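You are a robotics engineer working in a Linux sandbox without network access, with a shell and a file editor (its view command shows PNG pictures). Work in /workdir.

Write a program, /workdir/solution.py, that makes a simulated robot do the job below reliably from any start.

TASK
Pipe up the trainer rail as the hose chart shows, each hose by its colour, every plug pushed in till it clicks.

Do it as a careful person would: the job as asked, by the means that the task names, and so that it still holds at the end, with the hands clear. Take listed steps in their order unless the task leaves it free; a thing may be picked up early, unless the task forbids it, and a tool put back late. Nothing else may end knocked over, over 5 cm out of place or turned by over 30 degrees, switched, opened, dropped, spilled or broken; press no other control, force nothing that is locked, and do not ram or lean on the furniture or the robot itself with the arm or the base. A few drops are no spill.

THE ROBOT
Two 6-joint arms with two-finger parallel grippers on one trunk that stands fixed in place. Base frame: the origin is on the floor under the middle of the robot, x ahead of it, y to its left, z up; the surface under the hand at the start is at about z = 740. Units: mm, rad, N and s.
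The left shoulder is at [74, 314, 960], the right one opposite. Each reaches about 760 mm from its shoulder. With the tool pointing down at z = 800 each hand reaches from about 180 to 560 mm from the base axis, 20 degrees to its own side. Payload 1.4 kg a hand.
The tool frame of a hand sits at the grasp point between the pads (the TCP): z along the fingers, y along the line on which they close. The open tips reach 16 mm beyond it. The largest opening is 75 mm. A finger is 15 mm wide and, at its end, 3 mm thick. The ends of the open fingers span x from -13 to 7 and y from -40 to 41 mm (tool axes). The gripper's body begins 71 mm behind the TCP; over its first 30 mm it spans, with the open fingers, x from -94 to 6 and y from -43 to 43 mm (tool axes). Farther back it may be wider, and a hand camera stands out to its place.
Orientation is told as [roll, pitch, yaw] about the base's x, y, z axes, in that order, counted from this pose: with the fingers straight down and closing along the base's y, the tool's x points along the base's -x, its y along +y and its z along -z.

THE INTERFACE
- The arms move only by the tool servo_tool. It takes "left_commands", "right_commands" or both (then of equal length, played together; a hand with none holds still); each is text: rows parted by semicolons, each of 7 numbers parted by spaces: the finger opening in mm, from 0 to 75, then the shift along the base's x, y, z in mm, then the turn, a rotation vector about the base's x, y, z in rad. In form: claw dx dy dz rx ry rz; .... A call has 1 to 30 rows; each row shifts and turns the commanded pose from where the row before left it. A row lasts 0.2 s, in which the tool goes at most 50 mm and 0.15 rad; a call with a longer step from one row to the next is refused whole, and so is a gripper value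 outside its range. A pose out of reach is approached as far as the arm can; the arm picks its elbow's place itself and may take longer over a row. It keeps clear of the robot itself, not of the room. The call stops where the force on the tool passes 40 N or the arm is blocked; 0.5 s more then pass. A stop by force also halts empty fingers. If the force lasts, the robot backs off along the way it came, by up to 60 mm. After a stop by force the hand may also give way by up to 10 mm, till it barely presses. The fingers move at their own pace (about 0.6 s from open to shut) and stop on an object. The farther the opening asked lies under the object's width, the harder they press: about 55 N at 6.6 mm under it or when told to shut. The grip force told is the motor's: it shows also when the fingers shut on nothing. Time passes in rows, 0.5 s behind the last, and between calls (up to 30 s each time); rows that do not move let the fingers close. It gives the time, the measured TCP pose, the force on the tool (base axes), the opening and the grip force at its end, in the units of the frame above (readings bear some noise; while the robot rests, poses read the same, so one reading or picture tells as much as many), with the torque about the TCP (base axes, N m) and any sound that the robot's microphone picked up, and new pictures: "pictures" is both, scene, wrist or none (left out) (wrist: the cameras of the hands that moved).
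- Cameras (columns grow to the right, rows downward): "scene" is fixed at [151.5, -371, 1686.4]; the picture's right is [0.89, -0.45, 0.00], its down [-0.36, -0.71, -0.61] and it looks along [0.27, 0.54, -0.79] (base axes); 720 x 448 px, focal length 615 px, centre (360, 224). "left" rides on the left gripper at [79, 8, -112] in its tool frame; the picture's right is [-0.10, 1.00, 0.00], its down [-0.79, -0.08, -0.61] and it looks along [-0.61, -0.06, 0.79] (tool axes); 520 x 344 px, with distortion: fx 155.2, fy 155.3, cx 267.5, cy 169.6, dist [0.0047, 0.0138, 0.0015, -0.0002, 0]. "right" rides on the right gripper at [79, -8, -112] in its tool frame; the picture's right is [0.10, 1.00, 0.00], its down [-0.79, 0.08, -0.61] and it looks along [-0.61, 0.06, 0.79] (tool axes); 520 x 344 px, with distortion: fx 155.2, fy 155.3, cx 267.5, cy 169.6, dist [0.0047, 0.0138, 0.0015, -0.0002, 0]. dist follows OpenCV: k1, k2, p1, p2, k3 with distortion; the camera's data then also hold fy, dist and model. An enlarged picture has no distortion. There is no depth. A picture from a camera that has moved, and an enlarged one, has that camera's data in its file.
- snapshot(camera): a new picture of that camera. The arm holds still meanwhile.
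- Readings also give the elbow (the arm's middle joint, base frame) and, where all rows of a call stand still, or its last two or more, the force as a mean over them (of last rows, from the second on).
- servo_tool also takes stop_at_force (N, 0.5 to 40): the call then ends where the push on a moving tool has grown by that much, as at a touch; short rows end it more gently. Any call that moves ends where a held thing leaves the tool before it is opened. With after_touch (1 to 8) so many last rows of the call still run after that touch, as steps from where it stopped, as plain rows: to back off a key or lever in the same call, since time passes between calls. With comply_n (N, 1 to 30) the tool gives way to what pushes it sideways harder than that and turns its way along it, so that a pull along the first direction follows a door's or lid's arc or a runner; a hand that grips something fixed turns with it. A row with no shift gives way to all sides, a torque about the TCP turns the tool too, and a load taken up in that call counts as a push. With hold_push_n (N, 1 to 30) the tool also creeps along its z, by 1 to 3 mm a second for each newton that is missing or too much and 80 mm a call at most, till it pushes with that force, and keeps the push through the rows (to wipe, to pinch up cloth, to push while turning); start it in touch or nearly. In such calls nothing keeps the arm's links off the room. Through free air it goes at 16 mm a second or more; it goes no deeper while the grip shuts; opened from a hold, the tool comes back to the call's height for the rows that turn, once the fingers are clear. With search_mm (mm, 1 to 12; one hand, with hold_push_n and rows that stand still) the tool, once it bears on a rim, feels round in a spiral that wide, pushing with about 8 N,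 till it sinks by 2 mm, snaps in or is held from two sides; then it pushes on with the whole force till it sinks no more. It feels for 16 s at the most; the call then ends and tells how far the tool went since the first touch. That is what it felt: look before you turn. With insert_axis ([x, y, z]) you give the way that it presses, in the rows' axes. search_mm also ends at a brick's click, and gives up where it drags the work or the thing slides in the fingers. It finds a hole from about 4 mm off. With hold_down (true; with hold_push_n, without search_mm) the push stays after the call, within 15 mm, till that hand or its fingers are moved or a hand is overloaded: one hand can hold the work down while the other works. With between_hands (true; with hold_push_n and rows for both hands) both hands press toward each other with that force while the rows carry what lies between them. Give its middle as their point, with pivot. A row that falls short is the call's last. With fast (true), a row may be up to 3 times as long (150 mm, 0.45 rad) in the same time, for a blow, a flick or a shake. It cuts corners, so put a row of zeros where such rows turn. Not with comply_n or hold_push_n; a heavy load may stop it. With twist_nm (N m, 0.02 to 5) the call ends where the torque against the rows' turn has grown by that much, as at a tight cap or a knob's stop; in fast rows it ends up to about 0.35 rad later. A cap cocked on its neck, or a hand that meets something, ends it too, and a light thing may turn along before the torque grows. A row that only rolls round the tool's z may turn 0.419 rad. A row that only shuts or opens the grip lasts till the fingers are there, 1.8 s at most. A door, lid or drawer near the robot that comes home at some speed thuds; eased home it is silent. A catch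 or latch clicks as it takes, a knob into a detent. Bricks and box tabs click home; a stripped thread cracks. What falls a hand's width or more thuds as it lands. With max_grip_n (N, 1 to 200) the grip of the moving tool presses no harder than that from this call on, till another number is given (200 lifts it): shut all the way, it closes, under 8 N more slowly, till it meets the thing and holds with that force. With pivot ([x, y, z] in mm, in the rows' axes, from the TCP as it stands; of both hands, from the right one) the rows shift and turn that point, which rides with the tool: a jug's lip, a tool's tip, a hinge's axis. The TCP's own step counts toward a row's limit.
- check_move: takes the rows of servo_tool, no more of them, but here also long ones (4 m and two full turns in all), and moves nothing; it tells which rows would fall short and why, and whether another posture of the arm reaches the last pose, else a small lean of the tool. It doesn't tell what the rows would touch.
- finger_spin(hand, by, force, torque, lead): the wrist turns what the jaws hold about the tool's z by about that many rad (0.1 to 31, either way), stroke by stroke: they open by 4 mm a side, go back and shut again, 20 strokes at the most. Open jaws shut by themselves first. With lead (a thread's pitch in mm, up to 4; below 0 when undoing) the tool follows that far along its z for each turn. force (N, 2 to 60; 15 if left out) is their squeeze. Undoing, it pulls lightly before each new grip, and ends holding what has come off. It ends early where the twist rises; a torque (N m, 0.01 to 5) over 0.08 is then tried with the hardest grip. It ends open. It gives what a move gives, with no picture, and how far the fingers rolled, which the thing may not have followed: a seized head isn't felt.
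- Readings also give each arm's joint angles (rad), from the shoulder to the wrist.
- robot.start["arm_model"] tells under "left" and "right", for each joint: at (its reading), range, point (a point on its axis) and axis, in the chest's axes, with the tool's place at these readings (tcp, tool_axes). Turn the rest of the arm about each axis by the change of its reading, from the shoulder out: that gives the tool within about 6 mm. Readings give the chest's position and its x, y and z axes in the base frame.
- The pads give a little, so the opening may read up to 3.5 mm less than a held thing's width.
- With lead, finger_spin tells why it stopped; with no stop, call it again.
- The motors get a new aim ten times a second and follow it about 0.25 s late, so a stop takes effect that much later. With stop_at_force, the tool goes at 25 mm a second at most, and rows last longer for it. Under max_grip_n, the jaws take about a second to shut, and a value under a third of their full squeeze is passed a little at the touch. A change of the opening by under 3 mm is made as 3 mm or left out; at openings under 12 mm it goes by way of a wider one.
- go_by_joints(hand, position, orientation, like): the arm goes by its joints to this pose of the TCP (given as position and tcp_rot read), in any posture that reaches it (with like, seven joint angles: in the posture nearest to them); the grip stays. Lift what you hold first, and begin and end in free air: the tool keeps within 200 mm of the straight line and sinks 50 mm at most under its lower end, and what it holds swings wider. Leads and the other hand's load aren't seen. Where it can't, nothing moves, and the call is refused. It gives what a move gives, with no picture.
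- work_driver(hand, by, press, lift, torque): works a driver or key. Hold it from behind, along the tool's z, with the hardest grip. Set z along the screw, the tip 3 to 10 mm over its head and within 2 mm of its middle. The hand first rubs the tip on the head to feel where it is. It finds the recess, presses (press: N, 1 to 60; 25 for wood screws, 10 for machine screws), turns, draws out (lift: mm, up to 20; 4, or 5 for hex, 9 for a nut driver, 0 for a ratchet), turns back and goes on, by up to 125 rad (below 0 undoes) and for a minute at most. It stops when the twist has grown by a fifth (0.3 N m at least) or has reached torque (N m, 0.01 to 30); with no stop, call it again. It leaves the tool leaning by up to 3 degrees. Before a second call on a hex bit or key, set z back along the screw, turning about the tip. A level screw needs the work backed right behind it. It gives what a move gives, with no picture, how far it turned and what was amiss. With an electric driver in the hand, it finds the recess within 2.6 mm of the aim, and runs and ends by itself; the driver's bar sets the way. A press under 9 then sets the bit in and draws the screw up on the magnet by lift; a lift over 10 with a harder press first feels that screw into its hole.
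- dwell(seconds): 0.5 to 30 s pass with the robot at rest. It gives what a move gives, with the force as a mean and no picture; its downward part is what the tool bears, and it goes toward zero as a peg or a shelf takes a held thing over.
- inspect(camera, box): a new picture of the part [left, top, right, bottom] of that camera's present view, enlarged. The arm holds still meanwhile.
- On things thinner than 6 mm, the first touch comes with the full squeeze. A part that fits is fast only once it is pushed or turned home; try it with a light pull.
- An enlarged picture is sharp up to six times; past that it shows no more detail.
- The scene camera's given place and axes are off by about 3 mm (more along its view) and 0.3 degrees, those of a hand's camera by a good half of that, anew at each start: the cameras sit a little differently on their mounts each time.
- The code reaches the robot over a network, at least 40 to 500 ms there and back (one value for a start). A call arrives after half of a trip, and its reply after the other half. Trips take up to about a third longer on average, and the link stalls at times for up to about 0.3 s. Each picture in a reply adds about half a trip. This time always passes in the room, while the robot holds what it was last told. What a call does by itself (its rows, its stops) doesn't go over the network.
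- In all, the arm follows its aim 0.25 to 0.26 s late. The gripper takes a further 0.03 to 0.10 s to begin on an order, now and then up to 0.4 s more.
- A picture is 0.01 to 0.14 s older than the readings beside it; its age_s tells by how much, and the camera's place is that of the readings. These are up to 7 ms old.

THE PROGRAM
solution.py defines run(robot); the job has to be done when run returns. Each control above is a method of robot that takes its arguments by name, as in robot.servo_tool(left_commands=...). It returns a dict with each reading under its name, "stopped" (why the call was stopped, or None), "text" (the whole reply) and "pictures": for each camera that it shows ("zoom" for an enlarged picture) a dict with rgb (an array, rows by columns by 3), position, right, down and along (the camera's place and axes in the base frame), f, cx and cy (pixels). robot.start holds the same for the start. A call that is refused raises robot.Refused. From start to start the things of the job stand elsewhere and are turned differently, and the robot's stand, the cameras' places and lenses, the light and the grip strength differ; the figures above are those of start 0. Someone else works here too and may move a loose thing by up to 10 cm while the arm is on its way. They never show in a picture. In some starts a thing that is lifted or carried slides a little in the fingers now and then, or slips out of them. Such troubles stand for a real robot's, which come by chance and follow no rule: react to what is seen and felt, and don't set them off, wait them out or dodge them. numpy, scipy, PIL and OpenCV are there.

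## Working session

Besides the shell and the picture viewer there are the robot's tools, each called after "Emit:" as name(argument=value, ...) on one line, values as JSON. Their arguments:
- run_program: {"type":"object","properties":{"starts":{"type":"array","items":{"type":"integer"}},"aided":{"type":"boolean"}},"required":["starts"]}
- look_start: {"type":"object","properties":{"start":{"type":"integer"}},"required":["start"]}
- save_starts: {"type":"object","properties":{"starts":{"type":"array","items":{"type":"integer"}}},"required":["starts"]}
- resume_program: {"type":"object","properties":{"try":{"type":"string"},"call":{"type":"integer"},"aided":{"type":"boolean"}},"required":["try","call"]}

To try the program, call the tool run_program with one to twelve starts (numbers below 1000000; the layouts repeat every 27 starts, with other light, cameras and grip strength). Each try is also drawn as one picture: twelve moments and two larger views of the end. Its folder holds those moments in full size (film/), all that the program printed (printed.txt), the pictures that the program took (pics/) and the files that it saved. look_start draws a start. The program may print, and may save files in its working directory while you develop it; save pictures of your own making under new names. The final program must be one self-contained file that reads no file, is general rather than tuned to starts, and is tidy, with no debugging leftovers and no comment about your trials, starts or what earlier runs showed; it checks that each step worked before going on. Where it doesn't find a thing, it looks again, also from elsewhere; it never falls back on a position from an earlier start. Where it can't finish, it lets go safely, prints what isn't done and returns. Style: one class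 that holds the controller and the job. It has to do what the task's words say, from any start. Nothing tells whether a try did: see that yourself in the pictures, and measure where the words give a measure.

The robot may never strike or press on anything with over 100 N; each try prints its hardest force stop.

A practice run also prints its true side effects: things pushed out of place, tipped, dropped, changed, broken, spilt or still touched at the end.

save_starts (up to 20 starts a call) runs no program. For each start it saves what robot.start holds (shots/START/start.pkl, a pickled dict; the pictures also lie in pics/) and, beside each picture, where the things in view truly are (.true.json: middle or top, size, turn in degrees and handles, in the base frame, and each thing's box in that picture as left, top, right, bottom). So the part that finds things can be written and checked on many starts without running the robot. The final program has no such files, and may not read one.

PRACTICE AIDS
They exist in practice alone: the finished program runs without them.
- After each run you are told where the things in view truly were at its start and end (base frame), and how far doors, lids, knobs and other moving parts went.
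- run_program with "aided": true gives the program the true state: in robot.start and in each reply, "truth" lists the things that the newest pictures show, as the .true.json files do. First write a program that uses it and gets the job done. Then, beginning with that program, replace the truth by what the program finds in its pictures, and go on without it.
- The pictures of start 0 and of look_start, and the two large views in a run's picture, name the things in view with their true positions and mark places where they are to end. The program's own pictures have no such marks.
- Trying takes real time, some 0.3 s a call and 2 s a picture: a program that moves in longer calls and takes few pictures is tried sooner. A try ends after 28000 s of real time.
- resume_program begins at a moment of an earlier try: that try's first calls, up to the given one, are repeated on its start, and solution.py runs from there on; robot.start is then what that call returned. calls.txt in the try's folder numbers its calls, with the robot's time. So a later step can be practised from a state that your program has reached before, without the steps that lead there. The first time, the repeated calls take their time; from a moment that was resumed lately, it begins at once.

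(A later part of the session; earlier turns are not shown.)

```bash
cd /workdir; sed -n 1,420p dev/sol.py
```

```text
"""Pipe up the trainer rail as its hose chart shows.

Everything is reckoned in the rail's frame: the origin lies on the table under the mouth of the
supply port, X points into the ports, Y to the left and Z up. Lengths are in mm, angles in rad.
A plug's frame sits in the middle of its coloured body, with X toward its tip.
"""
import heapq
import itertools

import cv2
import numpy as np
from scipy.spatial.transform import Rotation

X, Y, Z = np.eye(3)
DOWN = np.diag([-1.0, 1.0, -1.0])
HANDS = ("left", "right")
JOINTS = [0, 1, 3, 4, 5, 6]
STIFFNESS = np.array([80.0, 80, 80, 10, 10, 10])
JOINT_MARGIN = np.array([0.1, 0.1, 0.55, 0.08, 0.35, 0.08])

# The hose chart, from left to right: port, its place along the rail, colour of its hose.
CHART = (("supply OUT", 0, "red"), ("valve P", -100, "red"), ("valve A", -150, "blue"),
         ("valve B", -200, "yellow"), ("throttle 1 IN", -280, "blue"), ("throttle 1 OUT", -330, "green"),
         ("throttle 2 IN", -400, "yellow"), ("throttle 2 OUT", -450, "black"),
         ("cylinder REAR", -530, "green"), ("cylinder FRONT", -650, "black"))
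COLOURS = ("red", "blue", "yellow", "green", "black")
TABLE_Z, TABLE_EDGE, ROOM, PORT_Z = 740.0, -243.0, (-870.0, 232.0), 42.0
PORTS = np.array([[0.0, y, PORT_Z] for _, y, _ in CHART])
ZONES = {colour: sorted(y for _, y, wanted in CHART if wanted == colour) for colour in COLOURS}

# The part of the table on which hoses may lie, mapped by the millimetre, and the places from which it is seen.
MAP_X, MAP_Y = np.mgrid[45:-260:-1.0, 255:-905:-1.0]
BARE, UNSEEN = -1, -2
STATIONS = np.linspace(175, -840, 8)
VIEWPOINTS = ((-185, 0, 165, 0.15), (-160, 45, 150, 0.1), (-200, -45, 130, 0.2))

PLUG_RADIUS, PLUG_TIP, PLUG_TAIL = 7.6, 32.0, 20.0
HOSE_LENGTH, LAID_WIDTH, STEP = 312.0, 110.0, 5.0
LATCHED, TIGHT, HOME = 11.5, 13.7, 15.0
CARRY_Z, SAFE_Z, HOVER, SNAG = 68.0, 115.0, 45.0, 18.0
OPEN, AJAR, SHUT = 75.0, 27.0, 0.0
TRUNK_RADIUS, STAND_FRONT, STAND_TOP = 130.0, 176.0, 864.0

# How far the hand may lean forward when it fits a plug, when it only shifts one, and when it takes a hose.
PITCHES = (0.5, 0.62, 0.38, 0.72)
SHIFT_PITCHES = PITCHES + (0.2, -0.12)
HOSE_PITCHES = (0.15, 0.45, -0.12)

# The hand's way down that lays a hanging hose in a U with its plugs toward the rail, held by its middle or by a plug.
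DESCENT_BY_MIDDLE = np.array([(-65 - 160 * np.sin(a), 0, 22 + 182 * np.cos(a)) for a in np.linspace(0, np.pi / 2, 6)])
DESCENT_BY_PLUG = np.array([(-15, -48, 375), (-15, -48, 338), (-80, -48, 305), (-135, -48, 240), (-145, -25, 160),
                            (-120, 25, 80), (-100, 52, 23)])

# The pushes tried in turn: force into the port, force upward, and how far the plug is swayed round its axis.
PUSHES = ((21, -4, 0), (21, -4, 0.04), (22, -2, 0.08), (23, -5, 0.05), (23, 0, 0.11), (24, -3, 0.03))
NOSE_DOWN = 0.02

# Where the tip is aimed in turn till it finds the hole: aside and up from the port's middle.
PECKS = ((0, 0),) * 5 + ((0, 2), (0, -2), (2, 0), (-2, 0), (0, 4), (0, 0), (0, -4), (0, 0))
EASY, MAX_JOBS = 30.0, 45

# Poses of the left hand (x, y, z in the base frame, yaw, pitch) from which it learns its errors.
CALIBRATION = ((330, 150, 950, 0, 0.5), (360, 60, 900, -0.4, 0.35), (370, 330, 880, -0.5, 0.5),
               (380, 150, 860, 0.4, 0.6), (340, 100, 900, 0, 0.4), (350, 230, 920, -0.3, 0.5), (320, 50, 870, 0.2, 0.5))

# What is unknown of an arm, as standard deviations: joint offsets, tilt and shift of its foot,
# sag under gravity, shift and turn of its camera, and the play that changes from move to move.
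ARM_SD = np.r_[[0.03] * 6, [0.012] * 2, [1.0] * 3, [0.002, 0.002, 0.008, 0.008], [1.5] * 3, [0.003] * 3, [0.003] * 6]
PLAY = slice(21, 27)


# ---------------------------------------------------------------- geometry

def turn(vector):
    return cv2.Rodrigues(np.asarray(vector, float))[0]


def pose(rotation=np.eye(3), position=(0, 0, 0)):
    out = np.eye(4)
    out[:3, :3], out[:3, 3] = rotation, position
    return out


def about(vector, point):
    rotation = turn(vector)
    return pose(rotation, point - rotation @ point)


def apply(frame, points):
    return np.asarray(points, float) @ frame[:3, :3].T + frame[:3, 3]


def shifted(frame, offset):
    return pose(position=offset) @ frame


def gap_between(a, b):
    """The shift and the turn that take frame a to frame b."""
    return np.r_[b[:3, 3] - a[:3, 3], Rotation.from_matrix(b[:3, :3] @ a[:3, :3].T).as_rotvec()]


def stepped(frame, step):
    return pose(turn(step[3:]) @ frame[:3, :3], frame[:3, 3] + step[:3])


def unit(vector):
    return vector / np.maximum(np.linalg.norm(vector, axis=-1, keepdims=True), 1e-9)


def squared_up(axes):
    """The rotation nearest to these three rounded axes."""
    u, _, vt = np.linalg.svd(np.array(axes, float).T)
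    return u @ vt


def heading(frame):
    return np.arctan2(frame[1, 0], frame[0, 0])


def cheapest(jobs):
    return sorted(jobs, key=lambda job: job["cost"])


def lying(x, y, yaw):
    return pose(turn(Z * yaw), (x, y, PLUG_RADIUS))


def in_port(port, depth_in, aside=(0, 0)):
    """The frame of a plug whose tip is that deep in a port."""
    return pose(position=PORTS[port] + (depth_in - PLUG_TIP, *aside))


def hand_turn(yaw, pitch):
    """A hand that points down, leans forward by pitch and faces along yaw."""
    return turn(Z * yaw) @ turn(-Y * pitch) @ DOWN


def grasp_pose(plug, pitch, along=0.0, backward=False):
    """The hand with its pads on the sides of a plug and its fingertips level with the plug's underside."""
    yaw = heading(plug) + np.pi * backward
    ahead, below = np.cos(pitch) + 11 * np.sin(pitch), 16 * np.cos(pitch) + 5 * abs(np.sin(pitch)) - PLUG_RADIUS
    return pose(hand_turn(yaw, pitch), apply(plug, X * along) + turn(Z * yaw) @ (-ahead, 0, below))


def carry_path(start, end, draw_back):
    """A plug's way: low out from under what covers it and away from the rail, then up, across and down."""
    free = shifted(start, 6 * Z - draw_back * start[:3, 0])
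    free = shifted(free, X * min(0, -65 - free[0, 3]))
    lifted, over = (shifted(frame, Z * (CARRY_Z - frame[2, 3])) for frame in (free, shifted(end, X * min(0, -70 - end[0, 3]))))
    across = gap_between(lifted, over)
    count = 1 + int(np.linalg.norm(across[:3]) / 120)
    return [[free, lifted], *([stepped(lifted, across * (k + 1) / count)] for k in range(count)), [end]]


def flight_path(grasp, toward, descent, yaw, pitch, shoulder):
    """A hand's way with a hose: up till it hangs free, across, and down through the points of the descent."""
    def stand(x, y, z, yaw):
        outward = unit(np.array([x, y, 0]) - shoulder * [1, 1, 0])
        lean = turn(np.cross(outward, Z) * 0.0022 * z)
        return pose(lean @ hand_turn(yaw, pitch * (1 - z / top)), (x, y, z))

    (x0, y0), yaw0, y, top = grasp[:2, 3], heading(grasp @ pose(DOWN)), descent[0, 1], descent[0, 2] + 23
    y1, yaw1 = y0 + 90 * toward[1], np.clip(yaw0, -1.3, 1.3)
    rise = [shifted(grasp, 30 * Z), stand(min(x0 + 50 * toward[0], -110), y0 + 50 * toward[1], 0.55 * top, yaw0)]
    flight = [stand(-125, (y1 + y) / 2, top, (yaw1 + yaw) / 2), stand(-110, y, top, yaw)]
    *fall, landing = [stand(*point, yaw) for point in descent]
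    return [rise, [stand(-120, y1, top, yaw1)], flight, fall, [landing]]


def on_table(points):
    """Whether these points lie over the mapped table and not over the rail."""
    x, y = points[..., 0], points[..., 1]
    return ((x > MAP_X.min()) & (x < np.where((y > 75) | (y < -745), MAP_X.max(), -5))
            & (y > MAP_Y.min()) & (y < MAP_Y.max()))


def on_map(litter, points):
    cells = np.round([MAP_X[0, 0], MAP_Y[0, 0]] - points[..., :2]).astype(int)
    return litter[tuple(np.moveaxis(np.clip(cells, 0, np.array(MAP_X.shape) - 1), -1, 0))]


def shadow_of(port, place):
    """How much a plug in this port and its hose would be in the way of a plug lying at this place."""
    aside = abs(place[1] - PORTS[port, 1])
    return float(np.interp(place[0], (-135, -70), (0, 1)) * np.interp(aside, (24, 36), (1, 0)))


def loop_of(colour):
    """The half ellipse in which a fitted hose stands out from the rail, seen from above."""
    right, left = ZONES[colour]
    half, angles = (left - right) / 2, np.linspace(0, np.pi, 60)
    bulge = np.sqrt(2 * (HOSE_LENGTH / np.pi) ** 2 - half ** 2)
    return np.c_[HOME - PLUG_TIP - PLUG_TAIL - bulge * np.sin(angles), right + half + half * np.cos(angles)]


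def finger_points(opening, side):
    """Points all over one finger, in the tool's frame."""
    points = []
    for z in np.linspace(16, -62, 14):
        front = np.interp(z, (-62, -56, -32, 16), (-90, -90, -45, -6))
        thick = np.interp(z, (-58, 0, 16), (28, 7, 3))
        for x in np.linspace(5, front, 2 + int((5 - front) / 9)):
            points += [(x, side * opening / 2, z), (x, side * (opening / 2 + thick), z)]
    return np.array(points)


CAMERA_CORNERS = np.array(list(itertools.product((70, 102), (-22, 0, 22), (-138, -106))), float)


# ---------------------------------------------------------------- pictures

def project(view, points):
    local = (np.asarray(points, float) - view["pose"][:3, 3]) @ view["pose"][:3, :3]
    return local[..., :2] / np.maximum(local[..., 2:], 1.0) * view["f"] + view["centre"]


def depth(view, points):
    return (np.asarray(points, float) - view["pose"][:3, 3]) @ view["pose"][:3, 2]


def on_level(view, pixels, z):
    """Where the rays through these pixels meet the level z."""
    rays = np.c_[(pixels - view["centre"]) / view["f"], np.ones(len(pixels))] @ view["pose"][:3, :3].T
    return view["pose"][:3, 3] + rays * (z - view["pose"][2, 3]) / np.minimum(rays[:, 2:], -1e-3)


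def sample(image, pixels):
    grid = (pixels.reshape(len(pixels), -1, 2) - 0.5).astype(np.float32)
    values = cv2.remap(image, grid[..., 0], grid[..., 1], cv2.INTER_LINEAR)
    return values.reshape(pixels.shape[:-1] + image.shape[2:])


def in_picture(view, pixels, margin=4):
    return (pixels > margin).all(-1) & (pixels < np.array(view["rgb"].shape[1::-1]) - margin).all(-1)


def paint_out(view, points):
    """Mark the outline of these points as hiding what lies behind it."""
    hull = cv2.convexHull(np.clip(project(view, points), -5000, 5000).astype(np.float32))
    cv2.fillConvexPoly(view["hidden"], np.round(hull).astype(np.int32), 1.0)


def strongest(strength, offsets, span):
    """For each probe across an edge: the index of its best peak, and that peak's place."""
    best = np.clip((strength * np.exp(-0.5 * (offsets / span) ** 2)).argmax(1), 1, len(offsets) - 2)
    before, peak, after = (strength[np.arange(len(best)), best + k] for k in (-1, 0, 1))
    fine = np.clip(0.5 * (before - after) / np.minimum(before - 2 * peak + after, -1e-6), -1, 1)
    return best, offsets[best] + 0.5 * fine, (peak >= before) & (peak >= after)


def edge_slopes(view, points, across):
    """Pixels by which each point moves across its edge, for a mm along each axis."""
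    local = (points - view["pose"][:3, 3]) @ view["pose"][:3, :3]
    slope = np.c_[across, -(across * local[:, :2]).sum(1) / local[:, 2]] / local[:, 2:]
    return view["f"] * slope @ view["pose"][:3, :3].T


# ---------------------------------------------------------------- the rail in a picture

def rail_edges():
    """Points on the rail's light-to-dark edges (holes, labels, feet), the way to the dark side, and the edges' run."""
    points, normals, tangents = [], [], []

    def line(a, b, normal, step):
        a, b = np.array(a, float), np.array(b, float)
        count = max(2, int(np.linalg.norm(b - a) / step))
        for s in (np.arange(count) + 0.5) / count:
            points.append(a + s * (b - a))
            normals.append(normal)
            tangents.append(unit(b - a))

    for y in PORTS[:, 1]:
        for angle in np.arange(18) * np.pi / 9:
            out = np.array([0, np.cos(angle), np.sin(angle)])
            points.append(Y * y + 4.07 * out)
            normals.append(-out)
            tangents.append(np.cross(X, out))
        for s in (1, -1):
            line([14.25, y - 15, 21.9 + 6.6 * s], [14.25, y + 15, 21.9 + 6.6 * s], Z * s, 4)
            line([14.25, y + 17.1 * s, 17], [14.25, y + 17.1 * s, 27], Y * s, 2.5)
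    for y, half in ((0, 30.1), (-150, 45.1), (-305, 42.1), (-425, 42.1)):
        for s in (1, -1):
            line([28.7 + 8.1 * s, y - half + 2, 33.15], [28.7 + 8.1 * s, y + half - 2, 33.15], X * s, 6)
            line([22.5, y + half * s, 33.15], [34.5, y + half * s, 33.15], Y * s, 3)
    for y, half in ((0, 30), (-150, 74), (-305, 43), (-425, 43), (-530, 17), (-650, 17)):
        line([15.7, y - half, -26.85], [15.7, y + half, -26.85], Z, 6)
    return np.array(points) + Z * PORT_Z, np.array(normals), np.array(tangents)


EDGE_POINTS, EDGE_NORMALS, EDGE_TANGENTS = rail_edges()


def edges_in_view(view):
    pixels, far = project(view, EDGE_POINTS), depth(view, EDGE_POINTS)
    return (far > 30) & (far < 600) & in_picture(view, pixels, 6) & (sample(view["hidden"], pixels) == 0)


def match_edges(view, reach):
    """Rail edges in view: their points, the pixels where they are seen, and the way across them."""
    seen = edges_in_view(view)
    if not seen.any():
        return np.zeros((0, 3)), np.zeros((0, 2)), np.zeros((0, 2))
    points, pixels = EDGE_POINTS[seen], project(view, EDGE_POINTS[seen])
    along = unit(project(view, points + EDGE_TANGENTS[seen]) - pixels)
    across = along[:, ::-1] * [-1, 1]
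    across *= np.sign(((project(view, points + EDGE_NORMALS[seen]) - pixels) * across).sum(1))[:, None]
    span = reach * view["f"] / np.median(depth(view, points)) + 1.5
    offsets = np.arange(-span, span + 0.01, 0.5)
    probes = pixels[:, None] + offsets[None, :, None] * across[:, None]
    level = sum(sample(view["grey"], probes + s * along[:, None]) for s in (-1, 0, 1)) / 3
    fall = level[:, :-4] - level[:, 4:]
    best, shift, peaked = strongest(fall, offsets[2:-2], span)
    rows = np.arange(len(best))
    good = peaked & (fall[rows, best] > 10) & (level[rows, best] > 55)
    return points[good], (pixels + shift[:, None] * across)[good], across[good]


def find_rings(view):
    """Pixels that look like a port: a dark hole in a light ring."""
    ys, zs = np.meshgrid(np.arange(250.0, -900, -1), np.arange(130.0, -40, -1))
    plane = np.stack([0 * ys, ys, zs], -1)
    flat = sample(view["grey"], project(view, plane))
    radius = np.hypot(*np.mgrid[-7:8, -7:8])
    match = cv2.matchTemplate(flat, np.clip(radius - 3.5, 0, 1).astype(np.float32), cv2.TM_CCOEFF_NORMED,
                              mask=(radius < 7.3).astype(np.float32))
    match = np.nan_to_num(match, posinf=0, neginf=0)
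    contrast = (cv2.dilate(flat, np.ones((11, 11))) - cv2.erode(flat, np.ones((5, 5))))[7:-7, 7:-7]
    match[(contrast < 45) | (match > 1)] = 0
    return project(view, plane[7:-7, 7:-7][(match > 0.75) & (match == cv2.dilate(match, np.ones((9, 9))))])


def match_rings(view, _reach):
    rings = view["rings"]
    points = PORTS[np.linalg.norm(rings[:, None] - project(view, PORTS), axis=2).argmin(1)]
    return np.repeat(points, 2, 0), np.repeat(rings, 2, 0), np.tile(np.eye(2), (len(rings), 1))


def fit_camera(views, start, match, spread, rounds):
    """Move the views' common camera till the matched rail points fall on their pixels."""
    camera, weight = start, np.linalg.inv(spread)
    for reach in rounds:
        matches = [match(dict(view, pose=camera), reach) for view in views]
        for _ in range(4):
            rows, misses = [], []
            for view, (points, pixels, across) in zip(views, matches):
                view = dict(view, pose=camera)
                slope = edge_slopes(view, points, across)
                rows.append(np.c_[-slope, np.cross(slope, points - camera[:3, 3])])
                misses.append(((pixels - project(view, points)) * across).sum(1))
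            rows, misses = np.vstack(rows), np.concatenate(misses)
            trust = ((1 + (misses / (0.7 * reach)) ** 2) * (0.5 + 0.3 * reach)) ** -2
            information = rows.T @ (rows * trust[:, None])
            pull = rows.T @ (trust * misses) - weight @ gap_between(start, camera)
            camera = stepped(camera, np.linalg.solve(information + weight, pull))
    return camera, information, misses


def guess_camera(views, spread):
    """Camera poses under which the rings in view are ports, the likeliest first."""
    views, scored = [dict(view, rings=find_rings(view)) for view in views], []
    for tilt in (0, -0.05, 0.05, -0.1, 0.1):
        start = stepped(views[0]["pose"], np.r_[0, 0, 0, Y * tilt])
        spots = np.vstack([on_level(dict(view, pose=start), view["rings"], PORT_Z) for view in views])
        for spot in spots[np.argsort(np.linalg.norm(spots - [0, start[1, 3], PORT_Z], axis=1))[:2]]:
            for port in PORTS[np.abs(PORTS[:, 1] - spot[1]) < 3 * np.sqrt(spread[1, 1]) + 40]:
                camera, _, misses = fit_camera(views, shifted(start, port - spot), match_rings, spread, (16, 8, 4, 2))
                scored.append(((np.hypot(*misses.reshape(-1, 2).T) < 2).sum(), camera))
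    return [camera for count, camera in apart(scored, lambda entry: entry)[:4] if count >= 3]


# ---------------------------------------------------------------- plugs in a picture

def turned_part(sides, *sections):
    """Corners of a prism round the X axis, from (x, half width) pairs."""
    angles = (np.arange(sides) + 0.5) * 2 * np.pi / sides
    ring = np.stack([0 * angles, np.cos(angles), np.sin(angles)], 1) / np.cos(np.pi / sides)
    return np.vstack([X * x + half * ring for x, half in sections])


# Ferrule, body, nut and stem; only the body has the hose's colour.
PLUG_PARTS = ((turned_part(20, (-20, 4.2), (-12, 5.2)), False),
              (turned_part(8, (-12, 6.5), (-10, PLUG_RADIUS), (12, PLUG_RADIUS)), True),
              (turned_part(8, (12, PLUG_RADIUS), (17, PLUG_RADIUS)), False),
              (turned_part(20, (17, 3.5), (30.7, 3.5), (PLUG_TIP, 2.4)), False))

# Spots on and round a lying plug: on its body, on its metal nose, beside it, on its ferrule, on its hose.
PLUG_SPOTS = ([(x, y, 7.6 - 0.4 * abs(y)) for x in (-8, -4, 0, 4, 8) for y in (-5, 0, 5)],
              [(16, 0, 7.6), (16, -4, 6), (16, 4, 6), (22, 0, 3.5), (27, 0, 2)],
              [(x, y, 0) for x in (-6, 0, 6) for y in (-13, 13)],
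              [(-16, 0, 4.7)],
              [(-24, 0, 2), (-28, 0, 1), (-32, 0, 0)])


def tint(view, colour):
    """How well each pixel has a hose's colour, from 0 to 1, with the table top as the white balance."""
    if colour not in view["tints"]:
        light = np.log((view["soft"] + 8) / (view["table"] + 8))
        red, blue = light[..., 0] - light[..., 1], light[..., 2] - light[..., 1]
        dark = 1.5 * np.clip(blue, 0, 0.3) - light[..., :2].max(-1)
        margins = {"red": lambda: (red - 0.42) / 0.15,
                   "green": lambda: np.minimum((-red - 0.4) / 0.12, (0.3 - blue) / 0.15),
                   "blue": lambda: (blue - 0.5) / 0.12,
                   "yellow": lambda: np.minimum((-blue - 0.45) / 0.12, (0.35 - np.abs(red)) / 0.1),
                   "black": lambda: np.minimum((dark - 0.86) / 0.13, (0.42 - np.hypot(red, blue)) / 0.08)}
        view["tints"][colour] = (0.5 + 0.5 * np.tanh(margins[colour]())).astype(np.float32)
    return view["tints"][colour]


def table_colour(view):
    """The colour of the bare table in this view; None if too little of it shows."""
    points = np.stack([MAP_X, MAP_Y, 0 * MAP_X], -1)[::4, ::4].reshape(-1, 3)
    pixels = project(view, points[on_table(points) & (points[:, 0] > -235) & (depth(view, points) > 30)])
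    pixels = pixels[in_picture(view, pixels)]
    if len(pixels) < 60:
        return None
    colours = sample(view["soft"], pixels)
    level = colours.min(1)
    return np.median(colours[level >= np.percentile(level, 45)], 0)
```

```bash
cd /workdir; sed -n 420,800p dev/sol.py
```

```text
def hose_map(view, points):
    """For each point of a grid on the table, the index of the colour that lies on it, or BARE or UNSEEN."""
    pixels = project(view, points)
    tints = np.array([cv2.morphologyEx(sample(tint(view, colour), pixels), cv2.MORPH_OPEN, np.ones((3, 3)))
                      for colour in COLOURS])
    seen = (sample(view["hidden"], pixels) == 0) & in_picture(view, pixels) & on_table(points)
    return np.where(seen & (points[..., 0] > TABLE_EDGE), np.where(tints.max(0) > 0.5, tints.argmax(0), BARE), UNSEEN)


def likeness(view, colour, rotations, places):
    """How much the picture looks like a plug, from 0 to 1, for each pair of rotation and place."""
    plain = tint(view, colour)
    width = 1 + 2 * int(2 * view["f"] / max(np.median(depth(view, places)), 50))
    shares = []
    for spots, image in zip(PLUG_SPOTS, [plain] * 4 + [cv2.dilate(plain, np.ones((width, width)))]):
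        points = np.einsum("rij,sj->rsi", rotations, np.array(spots, float))[:, None] + places[None, :, None]
        shares.append(sample(image, project(view, points)).mean(-1))
    body, nose, beside, ferrule, hose = shares
    return body * (1 - nose) * (1 - 0.6 * beside) * (1 - 0.3 * ferrule) * (0.5 + 0.5 * hose)


def find_plugs(view, colour):
    """The plugs of a colour that lie on the table in this view, as (likeness, frame), the best first."""
    thickness = cv2.distanceTransform((tint(view, colour) > 0.5).astype(np.uint8), cv2.DIST_L2, 5)
    rows, columns = np.nonzero((thickness > 2) & (thickness == cv2.dilate(thickness, np.ones((5, 5)))))
    spots = on_level(view, np.c_[columns, rows] + 0.5, PLUG_RADIUS)
    radius = thickness[rows, columns] * depth(view, spots) / view["f"]
    plausible = (radius > 4.4) & (radius < 16) & on_table(spots) & (view["hidden"][rows, columns] == 0)
    rotations = np.array([turn(Z * yaw) for yaw in np.arange(36) * np.pi / 18])
    nearby = np.array([(x, y, 0.0) for x in range(-8, 9, 2) for y in range(-8, 9, 2)])
    found, tried = [], []
    for spot in spots[plausible][np.argsort(-radius[plausible])]:
        if all(np.linalg.norm(spot - other) > 6 for other in tried) and len(tried) < 40:
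            tried.append(spot)
            scores = likeness(view, colour, rotations, spot + nearby)
            r, p = np.unravel_index(scores.argmax(), scores.shape)
            found.append((scores[r, p], pose(rotations[r], spot + nearby[p])))
    return apart([entry for entry in found if entry[0] > 0.4], lambda entry: entry)


def apart(entries, score_and_frame):
    """The best-scoring entries of those whose frames nearly coincide."""
    kept = []
    for entry in sorted(entries, key=lambda entry: -score_and_frame(entry)[0]):
        place = score_and_frame(entry)[1][:3, 3]
        if all(np.linalg.norm(place - score_and_frame(other)[1][:3, 3]) > 14 for other in kept):
            kept.append(entry)
    return kept


def body_border(view, plug):
    """Points on the border of a plug's coloured body as the camera sees it, and the way out of the colour."""
    eye = apply(np.linalg.inv(plug), view["pose"][:3, 3])[0]
    scale = view["f"] / max(depth(view, plug[:3, 3]), 30)
    shapes, points, normals = [], [], []
    for corners, coloured in sorted(PLUG_PARTS, key=lambda p: -abs(np.clip(eye, p[0][0, 0], p[0][-1, 0]) - eye)):
        pixels = project(view, apply(plug, corners))
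        hull = cv2.convexHull(pixels.astype(np.float32), returnPoints=False)[:, 0]
        corners, pixels = corners[hull], pixels[hull]
        sides = np.roll(pixels, -1, 0) - pixels
        lengths = np.linalg.norm(sides, axis=1)
        starts = np.r_[0, np.cumsum(lengths)]
        marks = np.linspace(0, starts[-1], int(np.clip(starts[-1] / scale, 8, 150)), endpoint=False)
        side = np.minimum(np.searchsorted(starts, marks, "right") - 1, len(sides) - 1)
        share = ((marks - starts[side]) / np.maximum(lengths[side], 1e-9))[:, None]
        points.append(corners[side] * (1 - share) + np.roll(corners, -1, 0)[side] * share)
        normals.append(unit(sides[side])[:, ::-1] * [1, -1])
        shapes.append((pixels, sides, coloured))
    points, normals = np.vstack(points), np.vstack(normals)
    pixels, colours = project(view, apply(plug, points)), []
    for offset in (-0.6, -0.05, 0.05, 0.6):
        colours.append(np.zeros(len(points), bool))
        for corners, sides, coloured in shapes:
            to = (pixels + offset * scale * normals)[:, None] - corners
            colours[-1][(sides[:, 0] * to[..., 1] - sides[:, 1] * to[..., 0] >= 0).all(1)] = coloured
    keep = (colours[0] == colours[1]) & (colours[1] != colours[2]) & (colours[2] == colours[3])
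    return points[keep], (normals * np.where(colours[1], 1, -1)[:, None])[keep]


def fit_plug(view, colour, start, spread, rounds, held=False):
    """Move a plug's frame till its body's border fits the picture. Also gives the share of the border that fits."""
    plug, weight = start, np.linalg.inv(spread)
    for reach in rounds:
        points, across = body_border(view, plug)
        usable = (points[:, 0] < -8) | ((points[:, 0] > 11.9) & (np.abs(points[:, 1]) < 6)) | (not held)
        points, across = points[usable], across[usable]
        if len(points) < 10:
            return start, 0.0
        pixels = project(view, apply(plug, points))
        scale = view["f"] / max(depth(view, plug[:3, 3]), 30)
        span = reach * scale + 3
        offsets = np.arange(-span, span + 0.01, 0.5)
        probes = pixels[:, None] + offsets[None, :, None] * across[:, None]
        rgb, coloured = sample(view["soft"], probes), sample(tint(view, colour), probes)
        fall = coloured[:, :-6] - coloured[:, 6:]
        strength = np.linalg.norm(rgb[:, 2:-4] - rgb[:, 4:-2], axis=2) * np.clip(fall, 0, 0.2)
        best, shift, _ = strongest(strength, offsets[3:-3], span)
        seen = (fall[np.arange(len(best)), best] > 0.2) & in_picture(view, pixels)
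        pixels = pixels + shift[:, None] * across
        for _ in range(3):
            placed = apply(plug, points)
            slope = edge_slopes(view, placed, across) / scale
            rows = np.c_[slope, np.cross(placed - plug[:3, 3], slope)]
            misses = ((pixels - project(view, placed)) * across).sum(1) / scale
            trust = seen * ((1 + (misses / (0.7 * reach)) ** 2) * (0.1 + 0.3 * reach)) ** -2
            pull = rows.T @ (trust * misses) - weight @ gap_between(start, plug)
            plug = stepped(plug, np.linalg.solve(rows.T @ (rows * trust[:, None]) + weight, pull))
    return plug, float(np.mean(seen & (np.abs(misses) < 0.25 + 0.5 / scale)))


def refit_plug(view, colour, frame, sd, starts, held=False):
    """The best fit near a frame, tried from several starts; sd and starts are in that frame's axes.

    A held plug shows too little of its border to tell its distance, so it is only moved across the line of sight.
    """
    local = dict(view, pose=np.linalg.inv(frame) @ view["pose"])
    spread = np.diag(np.square(sd))
    if held:
        sight = np.r_[unit(local["pose"][:3, 3]), 0, 0, 0]
        spread = np.linalg.inv(np.linalg.inv(spread) + 400 * np.outer(sight, sight))
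    fits = [fit_plug(local, colour, start, spread, (2, 1, 0.5, 0.4), held) for start in starts]
    plug, share = max(fits, key=lambda fit: fit[1])
    return frame @ plug, share


def find_held_plug(view, colour, expected):
    """A plug between the fingers, and the share of its border that fits. It counts as slipped only on clear evidence."""
    sd = (2.5, 1, 2.5, 0.02, 0.12, 0.03)
    fit = refit_plug(view, colour, expected, sd, [pose(position=Y * aside) for aside in (0, -1.5, 1.5)], held=True)
    if fit[1] > 0.6:
        return fit
    starts = [pose(turn(Y * tilt), (0.45 * up, 0, 0.9 * up)) for up in (0, -3, 3) for tilt in (0, -0.2, 0.2)]
    slipped = refit_plug(view, colour, expected, sd, starts[1:], held=True)
    return slipped if slipped[1] > fit[1] + 0.1 else fit


def lying_plugs(view, colour):
    """The plugs of a colour on the table in this view, fitted, as dicts with a score from 0 to 1."""
    plugs = []
    for alike, frame in find_plugs(view, colour)[:6]:
        frame, share = refit_plug(view, colour, frame, (3, 3, 1.5, 0.05, 0.08, 0.2), [np.eye(4)])
        if alike * share > 0.27:
            plugs.append(dict(colour=colour, frame=frame, score=alike * share, reach=-PLUG_TAIL))
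    return plugs


# ---------------------------------------------------------------- hoses on the map

def find_hose(view, colour, frame):
    """The frame of the short, free stretch of hose that lies nearest to this one in the view; None if there is none."""
    on, beside = (np.array([(x, y, -4) for x in range(-9, 10, 3) for y in ys], float) for ys in ((-1.5, 0, 1.5), (-7, 7)))
    found = []
    for aside, yaw in itertools.product(np.arange(-16, 16.1, 0.5), np.arange(-0.42, 0.43, 0.07)):
        trial = frame @ pose(turn(Z * yaw), Y * aside)
        hose, bare = (sample(tint(view, colour), project(view, apply(trial, spots))).mean() for spots in (on, beside))
        found.append((hose * (1 - bare) - 0.008 * abs(aside), trial))
    score, best = max(found, key=lambda entry: entry[0])
    return best if score > 0.4 else None


def trace(litter, colour, starts, length):
    """Follow a hose over the map from the best of these starts; rows of x, y and the way onward, every STEP mm."""
    match = np.where(litter == COLOURS.index(colour), 1, np.where(litter == BARE, 0, 0.45))
    match = cv2.GaussianBlur(match.astype(np.float32), (0, 0), 1.5)
    bends = np.array([-0.24, -0.14, -0.06, 0, 0.06, 0.14, 0.24])
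    paths, scores = np.array(starts, float)[:, None], np.zeros(len(starts))
    for _ in range(int(length / STEP)):
        ways = (paths[:, -1, 2, None] + bends).ravel()
        places = np.repeat(paths[:, -1, :2], len(bends), 0) + STEP * np.c_[np.cos(ways), np.sin(ways)]
        totals = (scores[:, None] - 5 * bends ** 2).ravel() + on_map(match, places)
        order = np.argsort(-totals)
        distinct = np.unique(np.round(np.c_[places / 2.5, ways / 0.12])[order], axis=0, return_index=True)[1]
        kept = order[np.sort(distinct)[:400]]
        paths, scores = np.concatenate([paths[kept // len(bends)], np.c_[places, ways][kept, None]], 1), totals[kept]
    lost = np.convolve(on_map(litter, paths[0]) < 0, np.ones(5), "full")[4:] >= 5
    return paths[0][:max(1, np.argmax(np.r_[lost, True]))]


# ---------------------------------------------------------------- the order of the work

def crowding(span, colour):
    """The cost of a loose hose that spans this stretch of the rail, for lying under or beside a fitted one."""
    right, left = ZONES[colour]
    return min(max(3 * (min(span[1], left + 34) - max(span[0], right - 34)), 0), 75)


def one_hand(start, end, limits, spare=0):
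    """Whether one hand gets from start to end along the rail. Limits: how far across each hand can fit a plug."""
    return min(start + 45, end) - spare > limits[0] or max(start - 45, end) + spare < limits[1]


def trouble(colour, spans, covers, limits):
    """How much the other hoses would be in the way if this one were fitted now. Spans: where the loose ones lie."""
    (low, high), (right, left) = spans[colour], ZONES[colour]
    middle, goal = (low + high) / 2, (right + left) / 2
    first_plug, first_port, second_plug = (low, right, high) if middle > goal else (high, left, low)
    dragged = sorted((second_plug, min(max(second_plug, left - 240), right + 240)))
    cost = 45 * (not one_hand(first_plug, first_port, limits))
    for other in set(COLOURS) - {colour}:
        a, b = spans.get(other, ZONES[other])
        if other in spans:
            cost += crowding((a, b), colour) + 12 * ((other, colour) in covers)
            cost += 60 * (min(middle, goal) < (a + b) / 2 < max(middle, goal))
        else:
            cost += 60 * (dragged[0] < b + 22 and dragged[1] > a - 22)
    return cost


def free_slots(colour, spans):
    """Places along the rail where this hose has room to lie, each with the room at its sides."""
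    taken = sorted(tuple(spans.get(other, ZONES[other])) for other in COLOURS if other != colour)
    wishes = [y + aside for y in ZONES[colour] for aside in (-35, 35)] + list(ROOM)
    slots, edge = {}, ROOM[0]
    for low, high in taken + [(ROOM[1], ROOM[1])]:
        room = min(95, (low - edge) / 2)
        if room > 68:
            slots.update({round(min(max(wish, edge + room), low - room), -1): room for wish in wishes})
        edge = max(edge, high)
    return slots.items()


def disorder(spans):
    """How many hoses at least must change places before all lie in the order of their ports."""
    middles, runs = [sum(spans.get(colour, ZONES[colour])) for colour in COLOURS], []
    for middle in middles:
        runs.append(1 + max([run for run, other in zip(runs, middles) if other > middle], default=0))
    return len(middles) - max(runs)


def first_step(spans, covers, limits, efforts):
    """The first step of the cheapest way to fit the loose hoses so that none is buried under another.

    A step is a colour and the slot that it is laid in, or None if it is fitted. Efforts: what is known of first steps.
    """
    def effort(colour, slot, steps):
        """A hose that is hard to take stays so until it or one that touches it has been moved."""
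        if not steps:
            return efforts.get((colour, slot), EASY / 2)
        low, high = first_spans[colour]
        if any(first_spans[moved][0] < high + 15 and first_spans[moved][1] > low - 15 for moved, _ in steps):
            return 0
        known = [cost for step, cost in efforts.items() if step[0] == colour and (step[1] is None) == (slot is None)]
        return np.clip(min(known, default=0) - EASY / 2, 0, 80)

    queue, seen, count, first_spans = [(0, 0, 0, spans, covers, ())], set(), itertools.count(1), spans
    while queue:
        _, _, cost, spans, covers, steps = heapq.heappop(queue)
        if not spans:
            return steps[0] if steps else None
        state = frozenset(spans.items())
        if state in seen and len(steps) > 1:
            continue
        seen.add(state)
        for colour, (low, high) in spans.items():
            rest = {other: span for other, span in spans.items() if other != colour}
            options = [(None, trouble(colour, spans, covers, limits), rest)]
            for slot, room in free_slots(colour, spans) if len(seen) < 3000 else ():
                laid = (slot - LAID_WIDTH / 2, slot + LAID_WIDTH / 2)
                if max(laid[0] - low, high - laid[1]) > 30 and one_hand((low + high) / 2, slot, limits, 45):
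                    price = (25 + 35 * any(under == colour for _, under in covers) + 0.3 * (95 - room)
                             + sum(crowding(laid, other) for other in COLOURS if other not in spans)
                             + 0.01 * abs(slot - (low + high) / 2))
                    options.append((slot, price, {**rest, colour: laid}))
            for slot, price, after in options:
                total = cost + price + effort(colour, slot, steps)
                heapq.heappush(queue, (total + 30 * disorder(after) + 2 * len(after), next(count), total, after,
                                       {pair for pair in covers if colour not in pair}, steps + ((colour, slot),)))
    return None


class HoseFitter:
    """The controller of the two arms, and the job. One hand works at a time while the other is parked."""

    def __init__(self, robot):
        self.robot, self.reading, self.sounds = robot, robot.start, ""
        self.chest = np.array(robot.start["chest position"], float)
        self.arms = robot.start["arm_model"]
        self.lens = {hand: robot.start["pictures"][hand] for hand in HANDS}
        self.mount = {hand: np.linalg.inv(self.read_tool(hand)) @ self.read_camera(self.lens[hand]) for hand in HANDS}
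        self.aim = {hand: self.read_tool(hand) for hand in HANDS}
        self.hand, self.claw, self.trim = HANDS[0], OPEN, np.zeros(3)
        self.table_colour = {hand: np.array([150.0, 145, 100]) for hand in HANDS}

        # The rail's place and turn in the base frame and both arms' errors, with their covariance.
        self.errors = np.r_[520.0, 370.0, TABLE_Z, 0.0, np.zeros(2 * len(ARM_SD))]
        self.doubt = np.diag(np.r_[50.0, 150.0, 1.5, 0.05, ARM_SD, ARM_SD] ** 2)

        self.held = None
        self.filled, self.pressed_again, self.searched = set(), set(), False
        self.sightings = {}
        self.litter = np.full(MAP_X.shape, UNSEEN)
        self.setbacks, self.shifts = [], []

    # ------------------------------------------------------------ where the hands are

    def read_tool(self, hand):
        rotation = Rotation.from_euler("xyz", self.reading[hand + "_tcp_rot"]).as_matrix()
        return pose(rotation @ DOWN, self.reading[hand + "_position"])

    @staticmethod
    def read_camera(picture):
        return pose(squared_up([picture["right"], picture["down"], picture["along"]]), picture["position"])

    def joints(self):
        return np.array(self.reading[self.hand + "_joint angles"])[JOINTS]

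    def shoulder(self, hand):
        return self.chest + self.arms[hand]["point"][0]

    def chain(self, hand, angles):
        """The tool's pose at these joint angles, and each joint's axis and a point on it."""
        arm, frame, axes, points = self.arms[hand], pose(position=self.chest), [], []
        for j, angle in zip(JOINTS, angles):
            axis, point = np.array(arm["axis"][j]), np.array(arm["point"][j])
            axes.append(frame[:3, :3] @ axis)
            points.append(apply(frame, point))
            frame = frame @ about(axis * (angle - arm["at"][j]), point)
        return frame @ pose(squared_up(arm["tool_axes"]), arm["tcp"]), np.array(axes), np.array(points)

    @staticmethod
    def share(hand):
        """Which of the errors belong to this arm."""
        return 4 + len(ARM_SD) * HANDS.index(hand) + np.arange(len(ARM_SD))

    def rail(self, errors=None):
        errors = self.errors if errors is None else errors
        return pose(turn(Z * errors[3]), errors[:3])

    def correction(self, hand, angles, errors=None):
        """The transform from a pose as the arm reads it to the true pose in the rail's frame."""
        own = (self.errors if errors is None else errors)[self.share(hand)]
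        tool, axes, points = self.chain(hand, angles)
        masses = (((points[1] + points[2]) / 2, 2, 1.2), ((points[2] + points[3]) / 2, 3, 1.0),
                  (points[4], 4, 0.4), (points[5] + 40 * tool[:3, 2], 6, 0.8))
        load = np.zeros(6)
        for centre, count, mass in masses:
            lever = centre - points[:count]
            load[:count] += 0.00981 * mass * (lever[:, 0] * axes[:count, 1] - lever[:, 1] * axes[:count, 0])
        bent = self.chain(hand, angles + own[:6] + own[PLAY] + load * np.r_[0, own[11:15], 0])[0]
        foot = shifted(about(np.r_[own[6:8], 0], points[0]), own[8:11])
        return np.linalg.inv(self.rail(errors)) @ foot @ bent @ np.linalg.inv(tool)

    def tool(self, errors=None):
        return self.correction(self.hand, self.joints(), errors) @ self.read_tool(self.hand)

    def camera(self, read, errors=None):
        own = (self.errors if errors is None else errors)[self.share(self.hand)]
        return self.correction(self.hand, self.joints(), errors) @ read @ pose(turn(own[18:21]), own[15:18])

    def solve(self, hand, target):
        """The joint angles and the reading at which the tool truly is at target, and whether it gets there."""
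        low, high = np.array(self.arms[hand]["range"])[JOINTS].T
        angles = np.array([0, 0.5, 1.7, 0.5, 1.57, 0])
        for _ in range(3):
            wanted = np.linalg.inv(self.correction(hand, angles)) @ target
            for _ in range(15):
                tool, axes, points = self.chain(hand, angles)
                miss = gap_between(tool, wanted) * [1, 1, 1, 200, 200, 200]
                if np.linalg.norm(miss) < 0.3:
                    break
                slopes = np.c_[np.cross(axes, tool[:3, 3] - points), 200 * axes].T
                step = np.linalg.solve(slopes.T @ slopes + 25 * np.eye(6), slopes.T @ miss)
                angles = np.clip(angles + step / max(1, np.abs(step).max() / 0.4),
                                 low + JOINT_MARGIN, high - JOINT_MARGIN)
        return angles, wanted, np.linalg.norm(miss) < 1

    def is_clear(self, tool):
        """Whether a hand at this pose keeps off the rail, the plugs in it, the table and the robot itself."""
        camera = apply(tool, CAMERA_CORNERS)
        points = np.vstack([camera] + [apply(tool, finger_points(AJAR, side)) for side in (1, -1)])
        x, y, z = points.T
        hits = (x > 3) & (z < 18) & (y < 74) & (y > -744)
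        hits |= (x < TABLE_EDGE - 3) & (z < 1)
        hits |= (x > 10) & (z < 79) & (y < 40) & (y > -700)
        for port, place in enumerate(PORTS):
            hits |= (x > (-42 if port in self.filled else -3)) & (np.hypot(y - place[1], z - PORT_Z) < 11.5)
        x, y, z = apply(self.rail(), camera).T
        camera_hits = (camera[:, 2] < 15) | (np.hypot(x, y) < TRUNK_RADIUS) | ((x < STAND_FRONT) & (z < STAND_TOP))
        return not (hits.any() or camera_hits.any())
```

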